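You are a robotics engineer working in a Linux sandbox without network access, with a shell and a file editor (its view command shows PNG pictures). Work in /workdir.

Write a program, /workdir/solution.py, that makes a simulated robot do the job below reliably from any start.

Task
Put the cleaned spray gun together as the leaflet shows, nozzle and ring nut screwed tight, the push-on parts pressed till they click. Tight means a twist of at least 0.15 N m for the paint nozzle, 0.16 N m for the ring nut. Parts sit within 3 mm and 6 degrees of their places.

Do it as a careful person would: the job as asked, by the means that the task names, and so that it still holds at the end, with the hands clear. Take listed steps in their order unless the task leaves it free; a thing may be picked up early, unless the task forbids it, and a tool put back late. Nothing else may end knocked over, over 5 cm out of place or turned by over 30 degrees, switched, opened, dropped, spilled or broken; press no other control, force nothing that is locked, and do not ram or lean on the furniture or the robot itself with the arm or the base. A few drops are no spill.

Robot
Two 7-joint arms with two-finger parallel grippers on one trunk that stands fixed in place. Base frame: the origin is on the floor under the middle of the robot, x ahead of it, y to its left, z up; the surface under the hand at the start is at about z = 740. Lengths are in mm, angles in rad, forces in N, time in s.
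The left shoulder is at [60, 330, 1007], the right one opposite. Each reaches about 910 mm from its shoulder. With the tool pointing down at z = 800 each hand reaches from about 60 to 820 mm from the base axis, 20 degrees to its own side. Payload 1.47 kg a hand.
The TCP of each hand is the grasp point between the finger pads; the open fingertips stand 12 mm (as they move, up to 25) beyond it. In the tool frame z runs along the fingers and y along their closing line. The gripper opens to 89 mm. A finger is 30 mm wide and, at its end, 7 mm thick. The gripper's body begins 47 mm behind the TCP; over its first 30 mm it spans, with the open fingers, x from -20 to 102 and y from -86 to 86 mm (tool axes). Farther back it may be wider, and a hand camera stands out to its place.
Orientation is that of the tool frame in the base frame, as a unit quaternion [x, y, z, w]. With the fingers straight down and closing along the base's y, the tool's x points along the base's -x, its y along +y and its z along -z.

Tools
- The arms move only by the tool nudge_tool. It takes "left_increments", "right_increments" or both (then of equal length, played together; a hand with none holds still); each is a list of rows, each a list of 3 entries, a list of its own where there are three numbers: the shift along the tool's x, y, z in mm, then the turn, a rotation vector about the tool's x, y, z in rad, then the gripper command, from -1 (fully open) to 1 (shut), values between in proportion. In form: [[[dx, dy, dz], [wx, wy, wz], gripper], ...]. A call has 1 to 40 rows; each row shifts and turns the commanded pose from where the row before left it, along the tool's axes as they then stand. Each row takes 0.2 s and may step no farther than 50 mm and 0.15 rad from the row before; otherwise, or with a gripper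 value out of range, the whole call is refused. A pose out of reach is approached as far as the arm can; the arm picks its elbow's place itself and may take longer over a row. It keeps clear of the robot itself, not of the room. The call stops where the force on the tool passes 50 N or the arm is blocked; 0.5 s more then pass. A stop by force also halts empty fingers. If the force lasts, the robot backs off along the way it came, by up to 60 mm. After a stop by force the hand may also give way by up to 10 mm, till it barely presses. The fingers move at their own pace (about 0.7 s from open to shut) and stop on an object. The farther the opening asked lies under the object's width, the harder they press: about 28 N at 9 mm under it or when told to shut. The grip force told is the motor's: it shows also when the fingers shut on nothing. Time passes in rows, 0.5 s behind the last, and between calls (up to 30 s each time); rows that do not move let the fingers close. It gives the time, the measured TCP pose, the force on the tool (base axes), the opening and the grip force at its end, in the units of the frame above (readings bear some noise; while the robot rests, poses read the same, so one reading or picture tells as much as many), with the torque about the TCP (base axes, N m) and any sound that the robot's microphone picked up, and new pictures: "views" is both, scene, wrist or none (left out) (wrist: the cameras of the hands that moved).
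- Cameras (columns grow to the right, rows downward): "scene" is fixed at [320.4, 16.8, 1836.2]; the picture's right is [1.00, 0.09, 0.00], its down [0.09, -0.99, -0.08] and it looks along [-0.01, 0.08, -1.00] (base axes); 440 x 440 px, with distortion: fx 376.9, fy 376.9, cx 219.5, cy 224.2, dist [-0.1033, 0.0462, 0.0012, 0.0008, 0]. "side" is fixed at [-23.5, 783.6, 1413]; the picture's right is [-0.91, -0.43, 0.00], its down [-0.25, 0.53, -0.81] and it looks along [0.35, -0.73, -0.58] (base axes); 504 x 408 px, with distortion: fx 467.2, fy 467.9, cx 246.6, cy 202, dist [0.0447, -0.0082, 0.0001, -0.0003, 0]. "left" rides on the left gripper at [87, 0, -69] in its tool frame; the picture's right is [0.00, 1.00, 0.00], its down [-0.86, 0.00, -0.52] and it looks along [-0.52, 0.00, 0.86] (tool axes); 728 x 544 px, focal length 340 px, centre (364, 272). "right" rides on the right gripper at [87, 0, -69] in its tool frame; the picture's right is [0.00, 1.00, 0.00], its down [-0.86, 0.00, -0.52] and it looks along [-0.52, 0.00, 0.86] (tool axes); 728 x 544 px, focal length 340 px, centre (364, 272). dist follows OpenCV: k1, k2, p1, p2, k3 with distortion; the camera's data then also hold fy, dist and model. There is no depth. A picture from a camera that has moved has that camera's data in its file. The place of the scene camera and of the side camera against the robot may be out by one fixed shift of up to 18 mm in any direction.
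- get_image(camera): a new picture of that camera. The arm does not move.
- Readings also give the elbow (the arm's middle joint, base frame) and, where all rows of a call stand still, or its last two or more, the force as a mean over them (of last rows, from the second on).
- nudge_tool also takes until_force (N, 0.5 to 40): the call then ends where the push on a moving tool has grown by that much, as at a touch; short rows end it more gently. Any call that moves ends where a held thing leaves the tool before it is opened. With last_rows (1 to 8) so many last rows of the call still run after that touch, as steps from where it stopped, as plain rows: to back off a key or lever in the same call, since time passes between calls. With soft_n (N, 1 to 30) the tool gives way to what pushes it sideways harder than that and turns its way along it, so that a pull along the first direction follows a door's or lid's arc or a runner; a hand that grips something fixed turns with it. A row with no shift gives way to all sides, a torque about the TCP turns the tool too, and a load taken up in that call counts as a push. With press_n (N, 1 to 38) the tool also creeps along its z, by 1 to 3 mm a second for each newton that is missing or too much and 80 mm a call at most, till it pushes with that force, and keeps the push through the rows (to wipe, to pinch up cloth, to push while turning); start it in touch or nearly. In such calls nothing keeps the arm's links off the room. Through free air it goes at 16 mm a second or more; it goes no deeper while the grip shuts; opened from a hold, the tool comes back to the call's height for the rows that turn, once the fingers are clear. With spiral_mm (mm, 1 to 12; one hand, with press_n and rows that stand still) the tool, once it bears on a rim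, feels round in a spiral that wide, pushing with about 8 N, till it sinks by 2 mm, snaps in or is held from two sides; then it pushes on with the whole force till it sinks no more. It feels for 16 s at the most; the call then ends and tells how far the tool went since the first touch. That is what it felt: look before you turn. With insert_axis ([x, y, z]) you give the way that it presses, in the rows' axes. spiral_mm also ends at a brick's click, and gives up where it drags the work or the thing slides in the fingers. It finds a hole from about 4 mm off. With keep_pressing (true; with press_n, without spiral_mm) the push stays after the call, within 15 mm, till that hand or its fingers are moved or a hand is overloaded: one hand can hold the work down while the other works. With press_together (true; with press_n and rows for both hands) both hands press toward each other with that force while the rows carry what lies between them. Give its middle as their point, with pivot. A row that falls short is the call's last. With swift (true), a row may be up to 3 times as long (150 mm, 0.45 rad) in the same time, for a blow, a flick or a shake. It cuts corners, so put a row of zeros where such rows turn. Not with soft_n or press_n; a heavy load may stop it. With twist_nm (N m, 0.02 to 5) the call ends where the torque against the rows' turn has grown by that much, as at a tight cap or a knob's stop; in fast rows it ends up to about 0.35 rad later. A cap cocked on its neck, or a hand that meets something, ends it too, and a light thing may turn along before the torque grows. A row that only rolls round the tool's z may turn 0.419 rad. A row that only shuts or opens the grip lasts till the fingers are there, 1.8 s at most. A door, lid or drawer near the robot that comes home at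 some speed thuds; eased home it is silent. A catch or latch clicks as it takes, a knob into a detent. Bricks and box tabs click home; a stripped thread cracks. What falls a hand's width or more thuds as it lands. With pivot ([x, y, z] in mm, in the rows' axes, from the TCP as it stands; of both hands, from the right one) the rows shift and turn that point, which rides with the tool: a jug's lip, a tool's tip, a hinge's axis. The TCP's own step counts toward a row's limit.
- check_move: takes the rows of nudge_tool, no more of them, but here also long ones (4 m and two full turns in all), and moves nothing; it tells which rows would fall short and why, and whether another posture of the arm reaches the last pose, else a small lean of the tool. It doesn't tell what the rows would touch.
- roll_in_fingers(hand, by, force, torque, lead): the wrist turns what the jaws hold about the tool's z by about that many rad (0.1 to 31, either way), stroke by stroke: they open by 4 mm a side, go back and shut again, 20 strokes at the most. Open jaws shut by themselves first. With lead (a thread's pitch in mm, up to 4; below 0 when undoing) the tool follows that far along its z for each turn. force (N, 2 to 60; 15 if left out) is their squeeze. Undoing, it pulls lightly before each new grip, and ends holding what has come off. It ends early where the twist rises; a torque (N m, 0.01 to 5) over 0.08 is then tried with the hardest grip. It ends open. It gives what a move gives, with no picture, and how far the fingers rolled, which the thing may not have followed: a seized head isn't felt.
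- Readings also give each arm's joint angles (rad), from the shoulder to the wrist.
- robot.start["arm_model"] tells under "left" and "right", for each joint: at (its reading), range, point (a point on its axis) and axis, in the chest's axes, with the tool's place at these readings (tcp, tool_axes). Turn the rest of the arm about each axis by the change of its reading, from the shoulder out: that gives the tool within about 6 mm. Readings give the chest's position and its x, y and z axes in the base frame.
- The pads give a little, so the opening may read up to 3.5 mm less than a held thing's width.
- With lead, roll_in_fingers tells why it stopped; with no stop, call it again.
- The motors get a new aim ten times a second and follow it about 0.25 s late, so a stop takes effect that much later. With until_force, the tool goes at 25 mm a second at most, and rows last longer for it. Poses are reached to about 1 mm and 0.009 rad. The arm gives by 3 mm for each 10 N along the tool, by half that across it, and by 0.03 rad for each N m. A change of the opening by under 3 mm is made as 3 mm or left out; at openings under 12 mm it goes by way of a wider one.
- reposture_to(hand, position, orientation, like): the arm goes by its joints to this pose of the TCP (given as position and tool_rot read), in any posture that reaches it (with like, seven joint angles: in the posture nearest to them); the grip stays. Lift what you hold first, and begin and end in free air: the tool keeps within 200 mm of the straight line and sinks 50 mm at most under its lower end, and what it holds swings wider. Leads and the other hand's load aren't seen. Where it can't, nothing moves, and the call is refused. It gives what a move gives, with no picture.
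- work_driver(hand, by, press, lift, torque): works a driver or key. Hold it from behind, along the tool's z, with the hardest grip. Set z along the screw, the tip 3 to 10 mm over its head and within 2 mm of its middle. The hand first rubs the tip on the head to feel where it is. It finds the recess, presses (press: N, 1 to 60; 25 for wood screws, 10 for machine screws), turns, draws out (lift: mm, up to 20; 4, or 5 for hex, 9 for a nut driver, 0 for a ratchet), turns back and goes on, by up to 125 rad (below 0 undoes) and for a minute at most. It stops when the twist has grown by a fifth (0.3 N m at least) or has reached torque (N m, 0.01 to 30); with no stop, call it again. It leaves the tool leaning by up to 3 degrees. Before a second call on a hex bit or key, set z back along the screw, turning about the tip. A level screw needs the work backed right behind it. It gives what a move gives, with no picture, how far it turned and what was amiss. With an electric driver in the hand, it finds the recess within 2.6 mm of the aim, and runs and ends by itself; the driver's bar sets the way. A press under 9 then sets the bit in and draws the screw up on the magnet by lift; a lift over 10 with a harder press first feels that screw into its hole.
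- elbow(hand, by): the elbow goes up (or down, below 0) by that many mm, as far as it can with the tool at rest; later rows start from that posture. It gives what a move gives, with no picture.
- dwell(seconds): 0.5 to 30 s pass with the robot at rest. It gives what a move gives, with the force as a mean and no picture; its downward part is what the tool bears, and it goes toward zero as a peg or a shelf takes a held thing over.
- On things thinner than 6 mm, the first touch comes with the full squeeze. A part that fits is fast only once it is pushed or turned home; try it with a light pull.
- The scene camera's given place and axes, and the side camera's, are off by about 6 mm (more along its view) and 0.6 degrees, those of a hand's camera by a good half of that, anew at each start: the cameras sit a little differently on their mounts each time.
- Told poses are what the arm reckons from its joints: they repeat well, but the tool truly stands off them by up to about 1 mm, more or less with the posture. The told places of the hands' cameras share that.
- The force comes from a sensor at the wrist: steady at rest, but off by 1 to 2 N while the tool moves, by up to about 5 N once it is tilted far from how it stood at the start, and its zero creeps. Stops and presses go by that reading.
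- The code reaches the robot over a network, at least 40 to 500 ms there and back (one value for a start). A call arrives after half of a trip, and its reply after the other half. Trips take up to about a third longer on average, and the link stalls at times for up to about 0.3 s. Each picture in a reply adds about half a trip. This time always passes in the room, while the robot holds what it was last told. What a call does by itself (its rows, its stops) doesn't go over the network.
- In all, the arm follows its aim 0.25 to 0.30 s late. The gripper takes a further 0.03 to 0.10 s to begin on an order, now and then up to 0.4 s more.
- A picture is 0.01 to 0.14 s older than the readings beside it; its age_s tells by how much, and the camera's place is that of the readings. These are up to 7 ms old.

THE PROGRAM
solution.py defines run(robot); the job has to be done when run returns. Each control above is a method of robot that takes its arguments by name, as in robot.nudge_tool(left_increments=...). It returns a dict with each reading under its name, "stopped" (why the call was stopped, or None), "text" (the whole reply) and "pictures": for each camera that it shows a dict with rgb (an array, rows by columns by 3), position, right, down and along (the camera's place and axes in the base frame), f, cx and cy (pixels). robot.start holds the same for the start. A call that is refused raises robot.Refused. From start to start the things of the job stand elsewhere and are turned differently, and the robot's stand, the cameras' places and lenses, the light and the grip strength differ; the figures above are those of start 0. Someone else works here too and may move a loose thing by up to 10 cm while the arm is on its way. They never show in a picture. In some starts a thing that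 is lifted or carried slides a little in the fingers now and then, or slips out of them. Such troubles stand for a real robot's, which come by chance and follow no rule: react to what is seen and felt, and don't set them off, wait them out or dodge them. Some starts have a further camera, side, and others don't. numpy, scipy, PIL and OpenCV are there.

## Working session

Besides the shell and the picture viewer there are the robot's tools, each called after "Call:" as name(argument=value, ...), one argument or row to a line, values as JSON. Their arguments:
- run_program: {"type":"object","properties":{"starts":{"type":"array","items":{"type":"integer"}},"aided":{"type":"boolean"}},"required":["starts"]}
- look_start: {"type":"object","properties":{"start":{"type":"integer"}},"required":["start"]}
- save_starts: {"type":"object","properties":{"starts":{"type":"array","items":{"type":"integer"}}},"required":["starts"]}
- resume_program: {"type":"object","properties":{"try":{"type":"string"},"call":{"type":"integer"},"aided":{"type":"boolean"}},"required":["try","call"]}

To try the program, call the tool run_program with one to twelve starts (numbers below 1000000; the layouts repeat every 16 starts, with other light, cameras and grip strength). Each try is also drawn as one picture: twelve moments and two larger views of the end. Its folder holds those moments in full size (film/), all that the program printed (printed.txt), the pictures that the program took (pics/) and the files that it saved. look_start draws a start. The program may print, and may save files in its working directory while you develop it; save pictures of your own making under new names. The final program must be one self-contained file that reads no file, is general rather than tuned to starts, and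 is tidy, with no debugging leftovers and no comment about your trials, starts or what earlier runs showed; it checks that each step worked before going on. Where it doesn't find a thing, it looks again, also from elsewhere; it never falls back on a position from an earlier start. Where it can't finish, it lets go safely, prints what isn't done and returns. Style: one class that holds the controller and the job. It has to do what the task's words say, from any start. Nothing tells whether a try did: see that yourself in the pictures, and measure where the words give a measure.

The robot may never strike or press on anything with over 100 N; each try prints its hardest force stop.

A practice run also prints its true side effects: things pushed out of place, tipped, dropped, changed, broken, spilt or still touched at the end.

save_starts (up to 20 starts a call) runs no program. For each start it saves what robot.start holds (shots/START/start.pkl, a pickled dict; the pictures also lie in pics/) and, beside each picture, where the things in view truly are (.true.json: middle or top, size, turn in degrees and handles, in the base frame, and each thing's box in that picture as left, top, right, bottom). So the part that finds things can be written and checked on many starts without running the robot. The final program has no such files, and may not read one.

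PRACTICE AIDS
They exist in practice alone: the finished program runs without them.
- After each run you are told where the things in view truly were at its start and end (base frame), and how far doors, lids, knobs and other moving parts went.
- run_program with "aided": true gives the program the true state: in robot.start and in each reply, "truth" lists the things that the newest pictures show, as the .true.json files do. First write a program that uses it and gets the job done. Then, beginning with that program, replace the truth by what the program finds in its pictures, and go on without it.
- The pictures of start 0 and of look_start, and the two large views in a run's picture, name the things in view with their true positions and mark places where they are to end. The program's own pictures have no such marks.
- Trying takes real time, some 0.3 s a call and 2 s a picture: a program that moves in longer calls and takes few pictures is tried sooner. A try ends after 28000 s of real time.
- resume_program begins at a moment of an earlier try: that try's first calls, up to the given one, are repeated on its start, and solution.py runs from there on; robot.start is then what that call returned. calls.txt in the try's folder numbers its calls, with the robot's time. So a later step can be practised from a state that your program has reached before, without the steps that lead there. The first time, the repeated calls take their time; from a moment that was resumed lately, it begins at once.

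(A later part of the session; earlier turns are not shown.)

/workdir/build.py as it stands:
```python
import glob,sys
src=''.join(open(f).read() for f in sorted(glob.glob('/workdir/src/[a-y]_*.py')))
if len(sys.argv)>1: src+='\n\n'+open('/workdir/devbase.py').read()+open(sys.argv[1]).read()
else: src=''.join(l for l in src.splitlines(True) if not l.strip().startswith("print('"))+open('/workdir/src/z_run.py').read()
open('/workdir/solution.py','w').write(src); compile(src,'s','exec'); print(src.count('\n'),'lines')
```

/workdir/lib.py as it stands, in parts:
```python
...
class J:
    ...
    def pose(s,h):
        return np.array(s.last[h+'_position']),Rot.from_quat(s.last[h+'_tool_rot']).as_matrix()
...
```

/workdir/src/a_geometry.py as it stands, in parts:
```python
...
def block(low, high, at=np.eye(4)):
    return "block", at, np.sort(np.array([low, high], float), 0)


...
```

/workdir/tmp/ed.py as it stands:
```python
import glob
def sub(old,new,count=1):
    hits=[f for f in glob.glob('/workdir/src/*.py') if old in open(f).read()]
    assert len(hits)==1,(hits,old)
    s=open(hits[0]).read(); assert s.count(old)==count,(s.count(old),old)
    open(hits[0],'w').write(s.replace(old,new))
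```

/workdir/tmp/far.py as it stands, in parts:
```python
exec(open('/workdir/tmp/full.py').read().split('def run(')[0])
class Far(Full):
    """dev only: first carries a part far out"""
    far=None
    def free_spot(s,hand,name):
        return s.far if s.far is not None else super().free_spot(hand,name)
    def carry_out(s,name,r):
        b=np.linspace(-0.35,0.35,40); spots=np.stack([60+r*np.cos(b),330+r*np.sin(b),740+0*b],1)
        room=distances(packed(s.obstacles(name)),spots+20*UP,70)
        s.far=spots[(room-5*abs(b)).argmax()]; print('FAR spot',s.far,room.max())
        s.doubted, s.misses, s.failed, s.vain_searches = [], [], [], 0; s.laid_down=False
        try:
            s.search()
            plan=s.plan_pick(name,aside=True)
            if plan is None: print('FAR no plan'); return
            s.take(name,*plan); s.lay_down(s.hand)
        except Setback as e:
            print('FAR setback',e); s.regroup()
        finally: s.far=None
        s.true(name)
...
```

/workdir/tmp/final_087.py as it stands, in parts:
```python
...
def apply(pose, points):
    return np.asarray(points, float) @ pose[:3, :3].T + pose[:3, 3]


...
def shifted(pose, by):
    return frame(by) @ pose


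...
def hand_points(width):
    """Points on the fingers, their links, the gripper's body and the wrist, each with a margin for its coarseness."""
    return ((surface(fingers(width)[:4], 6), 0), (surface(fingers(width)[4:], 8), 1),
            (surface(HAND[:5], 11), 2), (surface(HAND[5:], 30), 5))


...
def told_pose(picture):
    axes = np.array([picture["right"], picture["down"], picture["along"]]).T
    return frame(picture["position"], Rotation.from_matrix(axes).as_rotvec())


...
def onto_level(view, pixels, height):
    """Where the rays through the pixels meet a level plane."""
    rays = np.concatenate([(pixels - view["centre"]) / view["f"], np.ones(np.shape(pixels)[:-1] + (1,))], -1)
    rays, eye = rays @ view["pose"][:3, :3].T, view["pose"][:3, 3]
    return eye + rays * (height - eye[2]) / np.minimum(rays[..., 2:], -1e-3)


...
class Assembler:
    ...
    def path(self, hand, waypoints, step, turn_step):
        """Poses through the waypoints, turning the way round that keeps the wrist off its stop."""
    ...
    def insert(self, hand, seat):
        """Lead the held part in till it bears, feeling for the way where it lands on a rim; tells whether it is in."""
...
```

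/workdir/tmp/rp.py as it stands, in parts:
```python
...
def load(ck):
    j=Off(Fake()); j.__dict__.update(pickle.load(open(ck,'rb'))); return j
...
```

```bash
cd /workdir && awk '/===== OUT air cap/{on=1} on' runs/091_start0/log.txt | cut -c1-230 | tail -50; grep -n "50 N\|passed\|force on the tool" runs/091_start0/log.txt | cut -c1-300 | head; ./chk 091
```

```text
===== OUT air cap
FAR spot [854.06 322.87 740.  ] 70.0
  plan air cap left direct False lean 30 az 15 held [-9.5   0.   29.02] [ 0.5  -0.   -0.87] 5.3s
move left True [235.25 113.36 990.55] [ 0.72 -0.11  1.01] [-0.1  0.2  0.1]   
grip left 88.8 88.8 0.1 [0.  0.3 0.2]
look left my/169_overlook_out bias [-0.17 -1.45  0.  ]
   watch air cap 0.64
grip left 45.3 45.1 0.1 [0.  0.3 0.3]
move left True [276.9  103.97 822.09] [ 0.23  0.38 -0.09] [ 0.3 -0.2  0. ]   
look left my/170_approach_out bias [-0.11 -0.65 -0.33]
   watch air cap 0.68
move left True [293.64 108.69 791.77] [-0.45  0.36 -0.49] [-0.1  0.1  0.4] {'until_force': 8}  
look left my/171_approach_out bias [-0.03 -1.22  0.59]
   watch air cap 0.65
move left True [305.75 111.8  770.11] [ 0.92  0.08 -0.12] [-0.6  0.2  0.5] {'until_force': 3}  
  CMP located air cap err [-0.18 -0.57 -0.07] tilt est 0.0 true 0.0
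grip left 32.3 37.7 16.4 [-0.6  0.4  4. ]
grip left 0 37.7 27.2 [-0.6  0.4  3.9]
look left my/172_close_on_out bias [ 0.16 -0.95  0.19]
  CMP gripped w=37.7 s0=0.51 air cap err [ 0.53 -0.98  0.43] tilt est 0.6 true 1.0
move left True [280.1  104.33 830.32] [-0.94  1.22 -1.13] [0.  0.  0.3] {'until_force': 20}  
look left my/173_take_out bias [ 0.34 -1.31  0.31]
   track stayed 0.48 score 0.47
  CMP held w=37.7 s0=0.51 air cap err [ 0.19 -1.27  0.04] tilt est 0.7 true 1.0
   >> nudge_tool stopped in row 22 (left hand): the force on the tool passed its limit at 50 N (the readings are from after the stop); the commanded pose is now the measured one
move left False [847.69 322.64 794.97] [ 1.95 -0.65 85.64] [ 0.  -0.1 -0.8]  stopped in row 22 (left hand): the force on the tool passed its limit at 50 N (the readings are from after the stop); the commanded pose is now the measu
FAR setback the hand was stopped on its way
look left my/174_regroup_out bias [ 0.55 -0.82  1.9 ]
   track stayed 0.48 score 0.47
  CMP held w=37.7 s0=0.51 air cap err [ 0.35 -1.29  0.01] tilt est 0.7 true 1.0
TRUTH air cap [430.98 265.3  132.77] foot/top [112. 155.] tilt 1 yaw -17.0
===== air cap t=975 real=633
Traceback (most recent call last):
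  File "solution.py", line 2336, in run
    try: j.mount(name); j.done.append(name); info.append('%s r%.0f %.0fs'%(name.split()[1],r,j.reading['time']-t))
         ~~~~~~~^^^^^^
  File "<string>", line 6, in mount
  File "solution.py", line 2292, in checkpoint
    pickle.dump({k:v for k,v in s.__dict__.items() if k not in('robot','out','reading')},open(f'my/ck_{name}.ck','wb'));print('CHECKPOINT',name,s.calls,s.reading['time'])
    ~~~~~~~~~~~^^^^^^^^^^^^^^^^^^^^^^^^^^^^^^^^^^^^^^^^^^^^^^^^^^^^^^^^^^^^^^^^^^^^^^^^^^^^^^^^^^^^^^^^^^^^^^^^^^^^^^^^
_pickle.PicklingError: Can't pickle <class '<run_path>.Hold'>: import of module '<run_path>' failed
END t=976 real=633
146:   >> nudge_tool stopped in row 9 (left hand): the force on the tool changed by as much as was asked; the commanded pose now lies on the row's line, as far along as the tool got
147:move left False [369.52  58.5  834.62] [ 0.14 -0.31 11.01] [-0.4  0.4  0.7] {'until_force': 7} stopped in row 9 (left hand): the force on the tool changed by as much as was asked; the commanded pose now lies on the row's line, as far along as the tool got [-0.347, 0.003, 1.065, 2.424, -0.005, 0.
255:   >> nudge_tool stopped in row 23 (left hand): the force on the tool changed by as much as was asked; the commanded pose now lies on the row's line, as far along as the tool got
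256:move left False [424.94 119.26 841.8 ] [ 0.89 -0.17  4.48] [-1.6  1.   2.4] {'until_force': 7} stopped in row 23 (left hand): the force on the tool changed by as much as was asked; the commanded pose now lies on the row's line, as far along as the tool got [-0.01, 0.033, 0.531, 2.389, -0.026, 0.
270:   >> nudge_tool stopped in row 11 (left hand): the force on the tool changed by as much as was asked; the commanded pose now lies on the row's line, as far along as the tool got
271:move left False [424.91 118.7  859.2 ] [0.6  0.06 3.51] [0.  0.2 0.7] {'until_force': 2.5} stopped in row 11 (left hand): the force on the tool changed by as much as was asked; the commanded pose now lies on the row's line, as far along as the tool got [-0.016, -0.003, 0.538, 2.37, 0.005, 0.778,
321:   >> nudge_tool stopped in row 9 (left hand): the force on the tool changed by as much as was asked; the commanded pose now lies on the row's line, as far along as the tool got
322:move left False [428.69  57.2  901.78] [ 0.47 -0.2  24.34] [-0.1  0.3  0.4] {'until_force': 7} stopped in row 9 (left hand): the force on the tool changed by as much as was asked; the commanded pose now lies on the row's line, as far along as the tool got [0.017, -0.176, 0.618, 2.403, 0.131, 0.6
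346:   >> nudge_tool stopped in row 13 (left hand): the force on the tool changed by as much as was asked; the commanded pose now lies on the row's line, as far along as the tool got
347:move left False [426.72  58.83 903.32] [ 0.45 -0.47 19.49] [-0.2  0.2  0.2] {'until_force': 7} stopped in row 13 (left hand): the force on the tool changed by as much as was asked; the commanded pose now lies on the row's line, as far along as the tool got [0.035, -0.171, 0.602, 2.405, 0.119, 0.
091_start0 snaps 2 tight 1 thuds 0 setbacks 2 slid 7 ['END t=976 real=633']
091_start4 snaps 2 tight 2 thuds 1 setbacks 1 slid 7 ['END t=1152 real=728']
091_start9 snaps 2 tight 2 thuds 2 setbacks 5 slid 4 ['END t=1232 real=773']
091_start15 snaps 2 tight 2 thuds 0 setbacks 1 slid 3 ['END t=1357 real=741']
```

View /workdir/runs/091_start0/film.png

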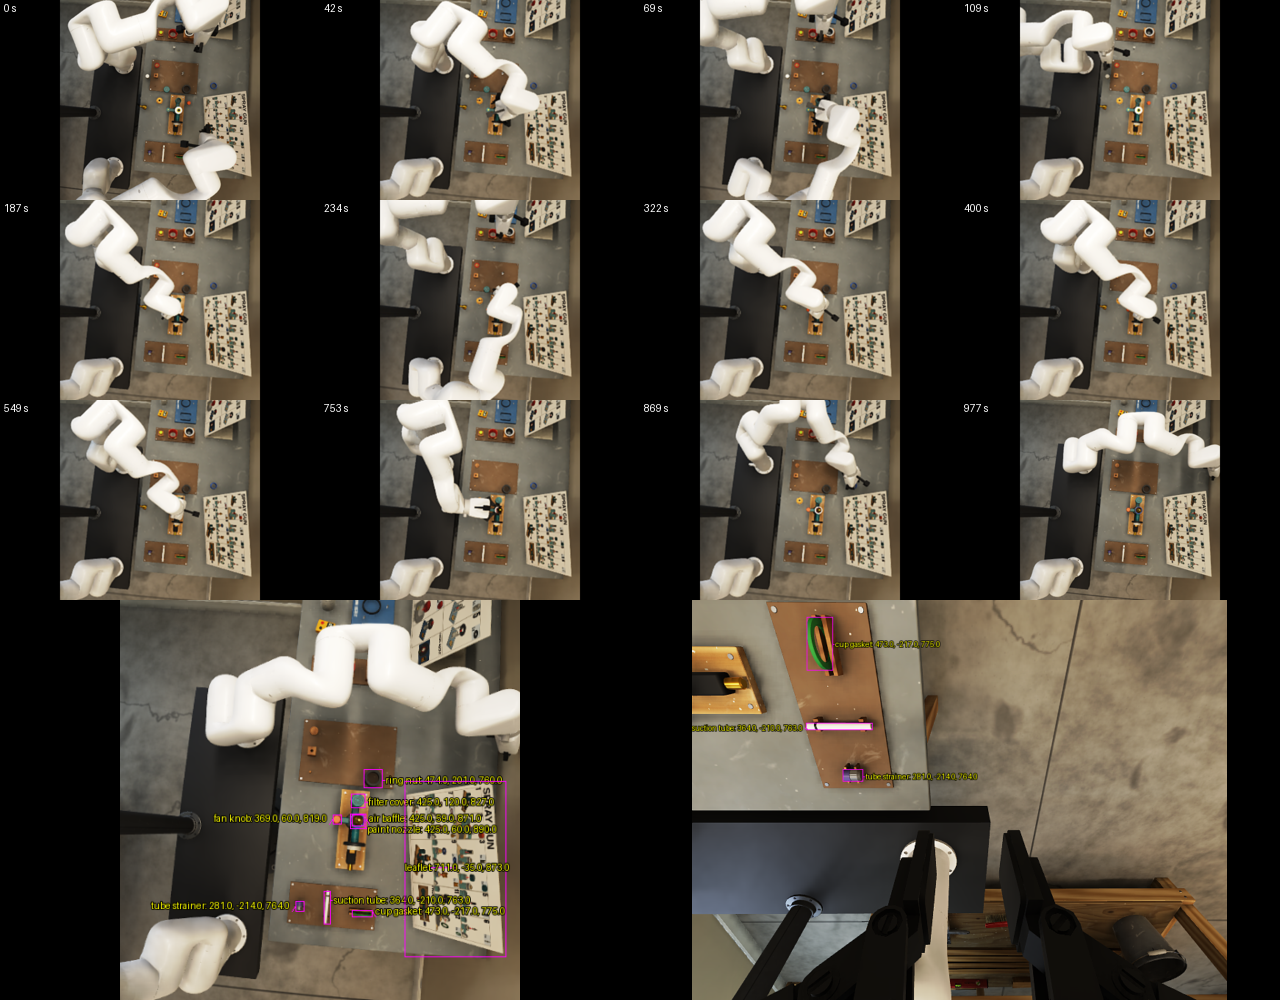

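View /workdir/runs/091_start0/my/174_regroup_out.png

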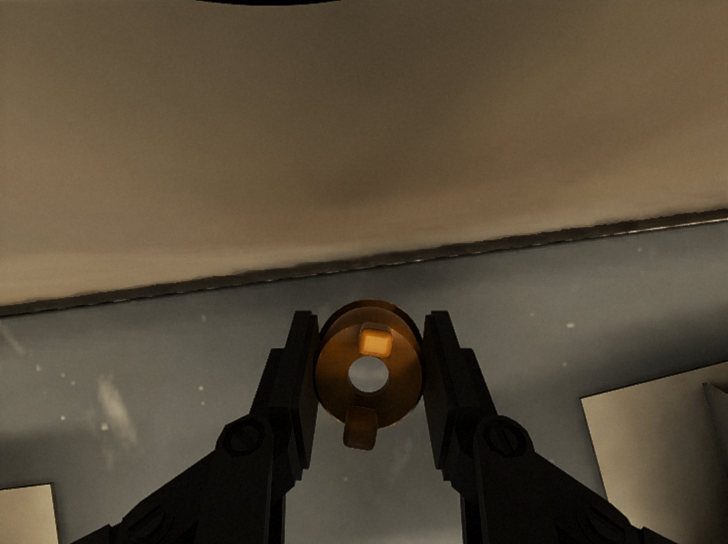

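```bash
cd /workdir && cp tmp/final_087.py /tmp/fin.py && python3 - <<'E'
import pickle, numpy as np, sys, json, cv2
sys.path.insert(0,'/tmp'); import fin
np.set_printoptions(precision=1,suppress=True)
d=pickle.load(open('runs/091_start0/my/174_regroup_out.pkl','rb'))
p=d['pic']; pose=fin.shifted(fin.told_pose(p),d['offset'])@d['correction']
view=dict(pose=pose,f=p['f'],centre=np.array([p['cx'],p['cy']])-0.5)
print('gun',d['gun'][:3,3],'cam',pose[:3,3])
for px in [(10,314),(364,268),(720,222),(10,304),(364,257),(720,209)]:
    print(px, fin.onto_level(view,np.array(px,float),740)-d['gun'][:3,3])
pts=np.vstack([fin.apply(d['tool'],q) for q,m in fin.hand_points(38)]); print('hand max x',pts[:,0].max()-d['gun'][0,3], pts[pts[:,0].argmax()])
# table's far edge and the wall in scene pictures of all layouts
for s in (0,13,11,4):
    j=json.load(open(f'shots/{s}/pics/000_scene.json')); print(s,{k:j[k] for k in ('position',)})
E
grep -n "^NEIGHBOURS" -A 6 src/b_models.py; grep -n "NEIGHBOURS" src/*.py
```

```text
gun [425.   58.7 740.2] cam [887.5 317.9 984. ]
(10, 314) [465.4 525.7  -0.2]
(364, 268) [464.8 263.8  -0.2]
(720, 222) [464.1  12.3  -0.2]
(10, 304) [472.7 524.7  -0.2]
(364, 257) [472.6 262.8  -0.2]
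(720, 209) [473.1  11.1  -0.2]
hand max x 479.8571146821559 [ 904.9  327.  1014. ]
0 {'position': [320.4, 16.8, 1836.2]}
13 {'position': [630.0, -177.4, 1770.3]}
11 {'position': [185.2, 273.5, 1797.6]}
4 {'position': [723.1, 169.4, 1743.2]}
30:NEIGHBOURS = [block((-180, 455, 0), (85, 545, 8)), block((-3, 462, 0), (73, 538, 75)),
31-              block((-96, 469, 0), (-34, 531, 37)), block((-164, 481, 0), (-126, 519, 31)),
32-              block((-190, 595, 0), (90, 900, 20)), block((-190, 685, 0), (90, 900, 200)),
33-              block((0, 490, 0), (100, 950, 330), frame((140, 0, 0), (0, radians(30), 0))),
34-              block((200, 490, 0), (350, 950, 100))]
35-TABLE = [block((-230, -400, -50), (450, 950, 0))]
36-LEAFLET = [block((0, -210, 0), (3, 210, 302), frame((0, 0, 2), (0, radians(30), 0)))]
src/b_models.py:30:NEIGHBOURS = [block((-180, 455, 0), (85, 545, 8)), block((-3, 462, 0), (73, 538, 75)),
src/g_finding.py:70:        cover = hull(self.cover(), 2) + placed(SCREWS + NEIGHBOURS, self.gun) + self.leaflet
src/h_planning.py:8:        shape = placed(hull(GUN[:4]) + GUN_REST[1:] + NEIGHBOURS, self.gun) + self.leaflet
```

```bash
cd /workdir/tmp && cat > e42.py <<'E'
from ed import sub
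sub('''              block((200, 490, 0), (350, 950, 100))]
''','''              block((200, 490, 0), (350, 950, 100)), block((468, -400, 0), (568, 950, 700))]    # the last is the wall
''')
E
python3 e42.py; cd ..; sed -i 's/^class Far(Full):/class Far(Full):\n    def checkpoint(s,name): pass/' tmp/far.py; python3 build.py tmp/far.py; awk 'length>120' src/*.py | grep -v "print('" | head
```

```text
2344 lines
```

Call:
run_program(
  starts=[0,10,2,5],
  aided=true,
)

```text
start 0: the program ran to its end; ended at 1190 s after 608 calls; force stops 0; side effects: none; picture: runs/092_start0/film.png
truly, at the start (base frame, mm): valve spring middle [444.0, 301.0, 764.0], turned 54.0 degrees; valve stem middle [375.0, 466.0, 766.0], turned -78.0 degrees; nozzle seal middle [275.0, 340.0, 757.0], turned -90.0 degrees; air baffle middle [651.0, 241.0, 746.0], turned 82.0 degrees; air cap middle [312.0, 114.0, 761.0], turned 6.0 degrees; air filter middle [223.0, 258.0, 761.0], turned 179.0 degrees; paint nozzle middle [212.0, 66.0, 754.0], turned -100.0 degrees; ring nut middle [474.0, 201.0, 760.0], turned -40.0 degrees; filter cover middle [351.0, 188.0, 756.0], turned 57.0 degrees; fan knob middle [498.0, 116.0, 748.0], turned 22.0 degrees; cup gasket middle [473.0, -217.0, 775.0], turned 180.0 degrees; suction tube middle [364.0, -210.0, 763.0], turned 0.0 degrees; tube strainer middle [281.0, -214.0, 764.0], turned 180.0 degrees; leaflet middle [711.0, -35.0, 873.0], turned -83.0 degrees; flow cup middle [460.0, 560.0, 781.0], turned -90.0 degrees; paint sieve middle [360.0, 560.0, 762.0], turned -90.0 degrees
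truly, at the end (base frame, mm): valve spring middle [425.0, 60.0, 863.0], turned 27.0 degrees; valve stem middle [425.0, 61.0, 882.0], turned -159.0 degrees; nozzle seal middle [426.0, 60.0, 867.0], turned -172.0 degrees; air baffle middle [425.0, 59.0, 871.0], turned -65.0 degrees; air cap middle [425.0, 60.0, 898.0], turned 89.0 degrees; air filter middle [425.0, 120.0, 811.0], turned 179.0 degrees; paint nozzle middle [425.0, 60.0, 890.0], turned 88.0 degrees; ring nut middle [425.0, 60.0, 872.0], turned -16.0 degrees; filter cover middle [425.0, 120.0, 827.0], turned 12.0 degrees; fan knob middle [369.0, 60.0, 819.0], turned -8.0 degrees; cup gasket middle [473.0, -217.0, 775.0], turned 180.0 degrees; suction tube middle [364.0, -210.0, 763.0], turned 0.0 degrees; tube strainer middle [281.0, -214.0, 764.0], turned 180.0 degrees; flow cup middle [460.0, 560.0, 781.0], turned -90.0 degrees; paint sieve middle [360.0, 560.0, 762.0], turned -90.0 degrees; bubble level middle [280.0, 560.0, 759.0], turned -90.0 degrees
FAILED: [] ['knob r0 80s', 'filter r0 43s', 'cover r0 60s', 'spring r0 38s', 'stem r0 52s', 'seal r0 143s', 'nozzle r755 234s', 'baffle r0 51s', 'cap r0 91s', 'nut r777 146s']

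start 10: the program ran to its end; ended at 1404 s after 702 calls; force stops 0; side effects: none; picture: runs/092_start10/film.png
truly, at the start (base frame, mm): valve spring middle [298.0, -62.0, 758.0], turned 77.0 degrees; valve stem middle [426.0, 537.0, 766.0], turned 46.0 degrees; nozzle seal middle [275.0, 390.0, 757.0], turned -90.0 degrees; air baffle middle [222.0, 110.0, 746.0], turned -76.0 degrees; air cap middle [317.0, 494.0, 761.0], turned -125.0 degrees; air filter middle [307.0, 342.0, 767.0], turned 2.0 degrees; paint nozzle middle [350.0, 292.0, 760.0], turned 102.0 degrees; ring nut middle [292.0, 31.0, 754.0], turned 86.0 degrees; filter cover middle [475.0, 288.0, 756.0], turned 96.0 degrees; fan knob middle [493.0, 435.0, 753.0], turned 99.0 degrees; cup gasket middle [473.0, -167.0, 775.0], turned 180.0 degrees; suction tube middle [364.0, -160.0, 763.0], turned 0.0 degrees; tube strainer middle [281.0, -164.0, 764.0], turned 180.0 degrees; bubble level middle [280.0, 610.0, 759.0], turned -90.0 degrees; leaflet middle [671.0, 86.0, 873.0], turned -90.0 degrees; stopwatch middle [280.0, 755.0, 749.0], turned -102.0 degrees
truly, at the end (base frame, mm): valve spring middle [426.0, 110.0, 863.0], turned 101.0 degrees; valve stem middle [426.0, 110.0, 882.0], turned -45.0 degrees; nozzle seal middle [425.0, 110.0, 867.0], turned -140.0 degrees; air baffle middle [425.0, 110.0, 871.0], turned -30.0 degrees; air cap middle [425.0, 110.0, 898.0], turned -90.0 degrees; air filter middle [424.0, 170.0, 811.0], turned -56.0 degrees; paint nozzle middle [425.0, 110.0, 890.0], turned 28.0 degrees; ring nut middle [425.0, 110.0, 872.0], turned 36.0 degrees; filter cover middle [425.0, 170.0, 827.0], turned 36.0 degrees; fan knob middle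 [369.0, 110.0, 819.0], turned 8.0 degrees; cup gasket middle [473.0, -167.0, 775.0], turned 180.0 degrees; suction tube middle [364.0, -160.0, 763.0], turned 0.0 degrees; tube strainer middle [281.0, -164.0, 764.0], turned 180.0 degrees; flow cup middle [460.0, 610.0, 781.0], turned -90.0 degrees; paint sieve middle [360.0, 610.0, 762.0], turned -90.0 degrees; bubble level middle [280.0, 610.0, 759.0], turned -90.0 degrees
FAILED: [] ['knob r0 69s', 'filter r0 42s', 'cover r0 61s', 'spring r0 39s', 'stem r0 60s', 'seal r0 240s', 'nozzle r272 236s', 'baffle r792 107s', 'cap r767 57s', 'nut r763 203s']

start 2: the program ran to its end; ended at 1238 s after 572 calls; force stops 0; side effects: none; picture: runs/092_start2/film.png
truly, at the start (base frame, mm): valve spring middle [291.0, 503.0, 758.0], turned 127.0 degrees; valve stem middle [368.0, 521.0, 766.0], turned -156.0 degrees; nozzle seal middle [275.0, 440.0, 757.0], turned -90.0 degrees; air baffle middle [433.0, 331.0, 752.0], turned 30.0 degrees; air cap middle [228.0, 292.0, 765.0], turned -99.0 degrees; air filter middle [483.0, 227.0, 761.0], turned -6.0 degrees; paint nozzle middle [557.0, 232.0, 754.0], turned 166.0 degrees; ring nut middle [515.0, 141.0, 754.0], turned 62.0 degrees; filter cover middle [259.0, 116.0, 750.0], turned 126.0 degrees; fan knob middle [512.0, 25.0, 748.0], turned 36.0 degrees; cup gasket middle [473.0, -117.0, 775.0], turned -180.0 degrees; suction tube middle [364.0, -110.0, 763.0], turned 0.0 degrees; tube strainer middle [281.0, -114.0, 764.0], turned 180.0 degrees; flow cup middle [460.0, 660.0, 781.0], turned -90.0 degrees; paint sieve middle [360.0, 660.0, 762.0], turned -90.0 degrees; bubble level middle [280.0, 660.0, 759.0], turned -90.0 degrees
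truly, at the end (base frame, mm): valve spring middle [425.0, 161.0, 863.0], turned 73.0 degrees; valve stem middle [425.0, 160.0, 882.0], turned 151.0 degrees; nozzle seal middle [425.0, 161.0, 867.0], turned -128.0 degrees; air baffle middle [425.0, 160.0, 871.0], turned 45.0 degrees; air cap middle [425.0, 160.0, 898.0], turned 89.0 degrees; air filter middle [425.0, 220.0, 811.0], turned -64.0 degrees; paint nozzle middle [425.0, 160.0, 890.0], turned -5.0 degrees; ring nut middle [425.0, 160.0, 872.0], turned -93.0 degrees; filter cover middle [425.0, 220.0, 827.0], turned 112.0 degrees; fan knob middle [369.0, 160.0, 819.0], turned 36.0 degrees; cup gasket middle [473.0, -117.0, 775.0], turned -180.0 degrees; suction tube middle [364.0, -110.0, 763.0], turned 0.0 degrees; tube strainer middle [281.0, -114.0, 764.0], turned 180.0 degrees; flow cup middle [460.0, 660.0, 781.0], turned -90.0 degrees; paint sieve middle [360.0, 660.0, 762.0], turned -90.0 degrees; bubble level middle [280.0, 660.0, 759.0], turned -90.0 degrees
FAILED: [] ['knob r0 90s', 'filter r0 45s', 'cover r0 63s', 'spring r0 42s', 'stem r0 45s', 'seal r0 160s', 'nozzle r0 196s', 'baffle r782 58s', 'cap r767 61s', 'nut r803 158s']

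start 5: the program ran to its end; ended at 1513 s after 696 calls; force stops 0; side effects: none; picture: runs/092_start5/film.png
truly, at the start (base frame, mm): valve spring middle [581.0, 214.0, 758.0], turned -71.0 degrees; valve stem middle [524.0, -15.0, 766.0], turned -122.0 degrees; nozzle seal middle [275.0, 240.0, 757.0], turned -90.0 degrees; air baffle middle [347.0, 16.0, 746.0], turned -17.0 degrees; air cap middle [319.0, -85.0, 761.0], turned 138.0 degrees; air filter middle [268.0, 5.0, 761.0], turned -103.0 degrees; paint nozzle middle [325.0, -175.0, 754.0], turned 62.0 degrees; ring nut middle [472.0, 169.0, 760.0], turned -173.0 degrees; filter cover middle [630.0, 263.0, 750.0], turned 102.0 degrees; fan knob middle [313.0, 143.0, 754.0], turned -61.0 degrees; cup gasket middle [473.0, -317.0, 775.0], turned -180.0 degrees; suction tube middle [364.0, -310.0, 763.0], turned 0.0 degrees; tube strainer middle [281.0, -314.0, 764.0], turned 180.0 degrees; leaflet middle [727.0, -85.0, 873.0], turned -76.0 degrees; flow cup middle [460.0, 460.0, 781.0], turned -90.0 degrees; paint sieve middle [360.0, 460.0, 762.0], turned -90.0 degrees
truly, at the end (base frame, mm): valve spring middle [425.0, -40.0, 863.0], turned -110.0 degrees; valve stem middle [425.0, -40.0, 882.0], turned -141.0 degrees; nozzle seal middle [425.0, -39.0, 867.0], turned -96.0 degrees; air baffle middle [426.0, -39.0, 871.0], turned -79.0 degrees; air cap middle [426.0, -40.0, 898.0], turned 91.0 degrees; air filter middle [425.0, 20.0, 811.0], turned -87.0 degrees; paint nozzle middle [425.0, -40.0, 890.0], turned -23.0 degrees; ring nut middle [425.0, -40.0, 872.0], turned 150.0 degrees; filter cover middle [425.0, 20.0, 827.0], turned 42.0 degrees; fan knob middle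 [369.0, -40.0, 819.0], turned -61.0 degrees; cup gasket middle [473.0, -317.0, 775.0], turned -180.0 degrees; suction tube middle [364.0, -310.0, 763.0], turned 0.0 degrees; tube strainer middle [281.0, -314.0, 764.0], turned 180.0 degrees; flow cup middle [460.0, 460.0, 781.0], turned -90.0 degrees; paint sieve middle [360.0, 460.0, 762.0], turned -90.0 degrees; bubble level middle [280.0, 460.0, 759.0], turned -90.0 degrees
FAILED: [] ['knob r0 90s', 'filter r0 43s', 'cover r0 65s', 'spring r0 46s', 'stem r0 48s', 'seal r0 186s', 'nozzle r746 225s', 'baffle r775 169s', 'cap r0 71s', 'nut r790 235s']
```

```bash
cd /workdir/tmp && grep -n "setback = error" -B2 -A4 ../src/j_job.py && cat > e43.py <<'E'
from ed import sub
sub('''                setback = error
''','''                setback = error
                print(f"Setback with the {name}: {error}.")
''')
E
python3 e43.py; cd ..; python3 build.py; cp -r src src_bak14; cp solution.py tmp/final_093.py; diff tmp/final_087.py solution.py; awk 'length>120' solution.py; grep -n "print(" solution.py; python3 -m pyflakes solution.py 2>/dev/null
```

```text
75-                    self.pick(name)
76-            except (Setback, ValueError) as error:
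77:                setback = error
78-                print('SETBACK', name, error)
79-                self.regroup()
80-                if self.vain_searches == 3:
81-                    break
2253 lines
332c332
<               block((200, 490, 0), (350, 950, 100))]
---
>               block((200, 490, 0), (350, 950, 100)), block((468, -400, 0), (568, 950, 700))]    # the last is the wall
995a996,1000
>     def stretch(self, hand, tool):
>         """How far from the shoulder the forearm, which ends beside the tool's axis, must reach at and over a pose."""
>         wrists = [self.wrist(hand, pose) @ tool[:3, :3] for pose in (tool, raised(tool, HIGH))]
>         return max(np.hypot(np.hypot(x, y) - 76, z) for x, y, z in wrists)
> 
1186c1191
<         grid = np.stack(np.meshgrid(np.arange(-228, 350, 3.0), np.arange(-398, 560, 3.0), 16), -1)[:, :, 0]
---
>         grid = np.stack(np.meshgrid(np.arange(-228, 400, 3.0), np.arange(-398, 560, 3.0), 16), -1)[:, :, 0]
1386c1391
<         """A cost for a leaning tool, a wrist near its stop or the shoulder, a reach across, and a pose that failed."""
---
>         """A cost for a leaning tool, a twisted, folded or stretched arm, a reach across, and a pose that failed."""
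1389c1394
<         folded = 280 - norm(self.wrist(hand, tool))
---
>         folded, stretched = max(280 - norm(self.wrist(hand, tool)), 0), max(self.stretch(hand, tool) - 635, 0)
1393c1398
<                 + max(overreach(hand, tool[:3, 3]) + 50, 0) / 150 + (max(folded, 0) / 35) ** 2)
---
>                 + max(overreach(hand, tool[:3, 3]) + 50, 0) / 150 + (folded / 35) ** 2 + (stretched / 5) ** 2)
2213a2219
>                 print(f"Setback with the {name}: {error}.")
2219:                print(f"Setback with the {name}: {error}.")
2246:            print("The spray gun is put together.")
2248:            print(f"Stopped ({error}). Not done: {', '.join(name for name in PARTS if name not in self.done)}.")
```

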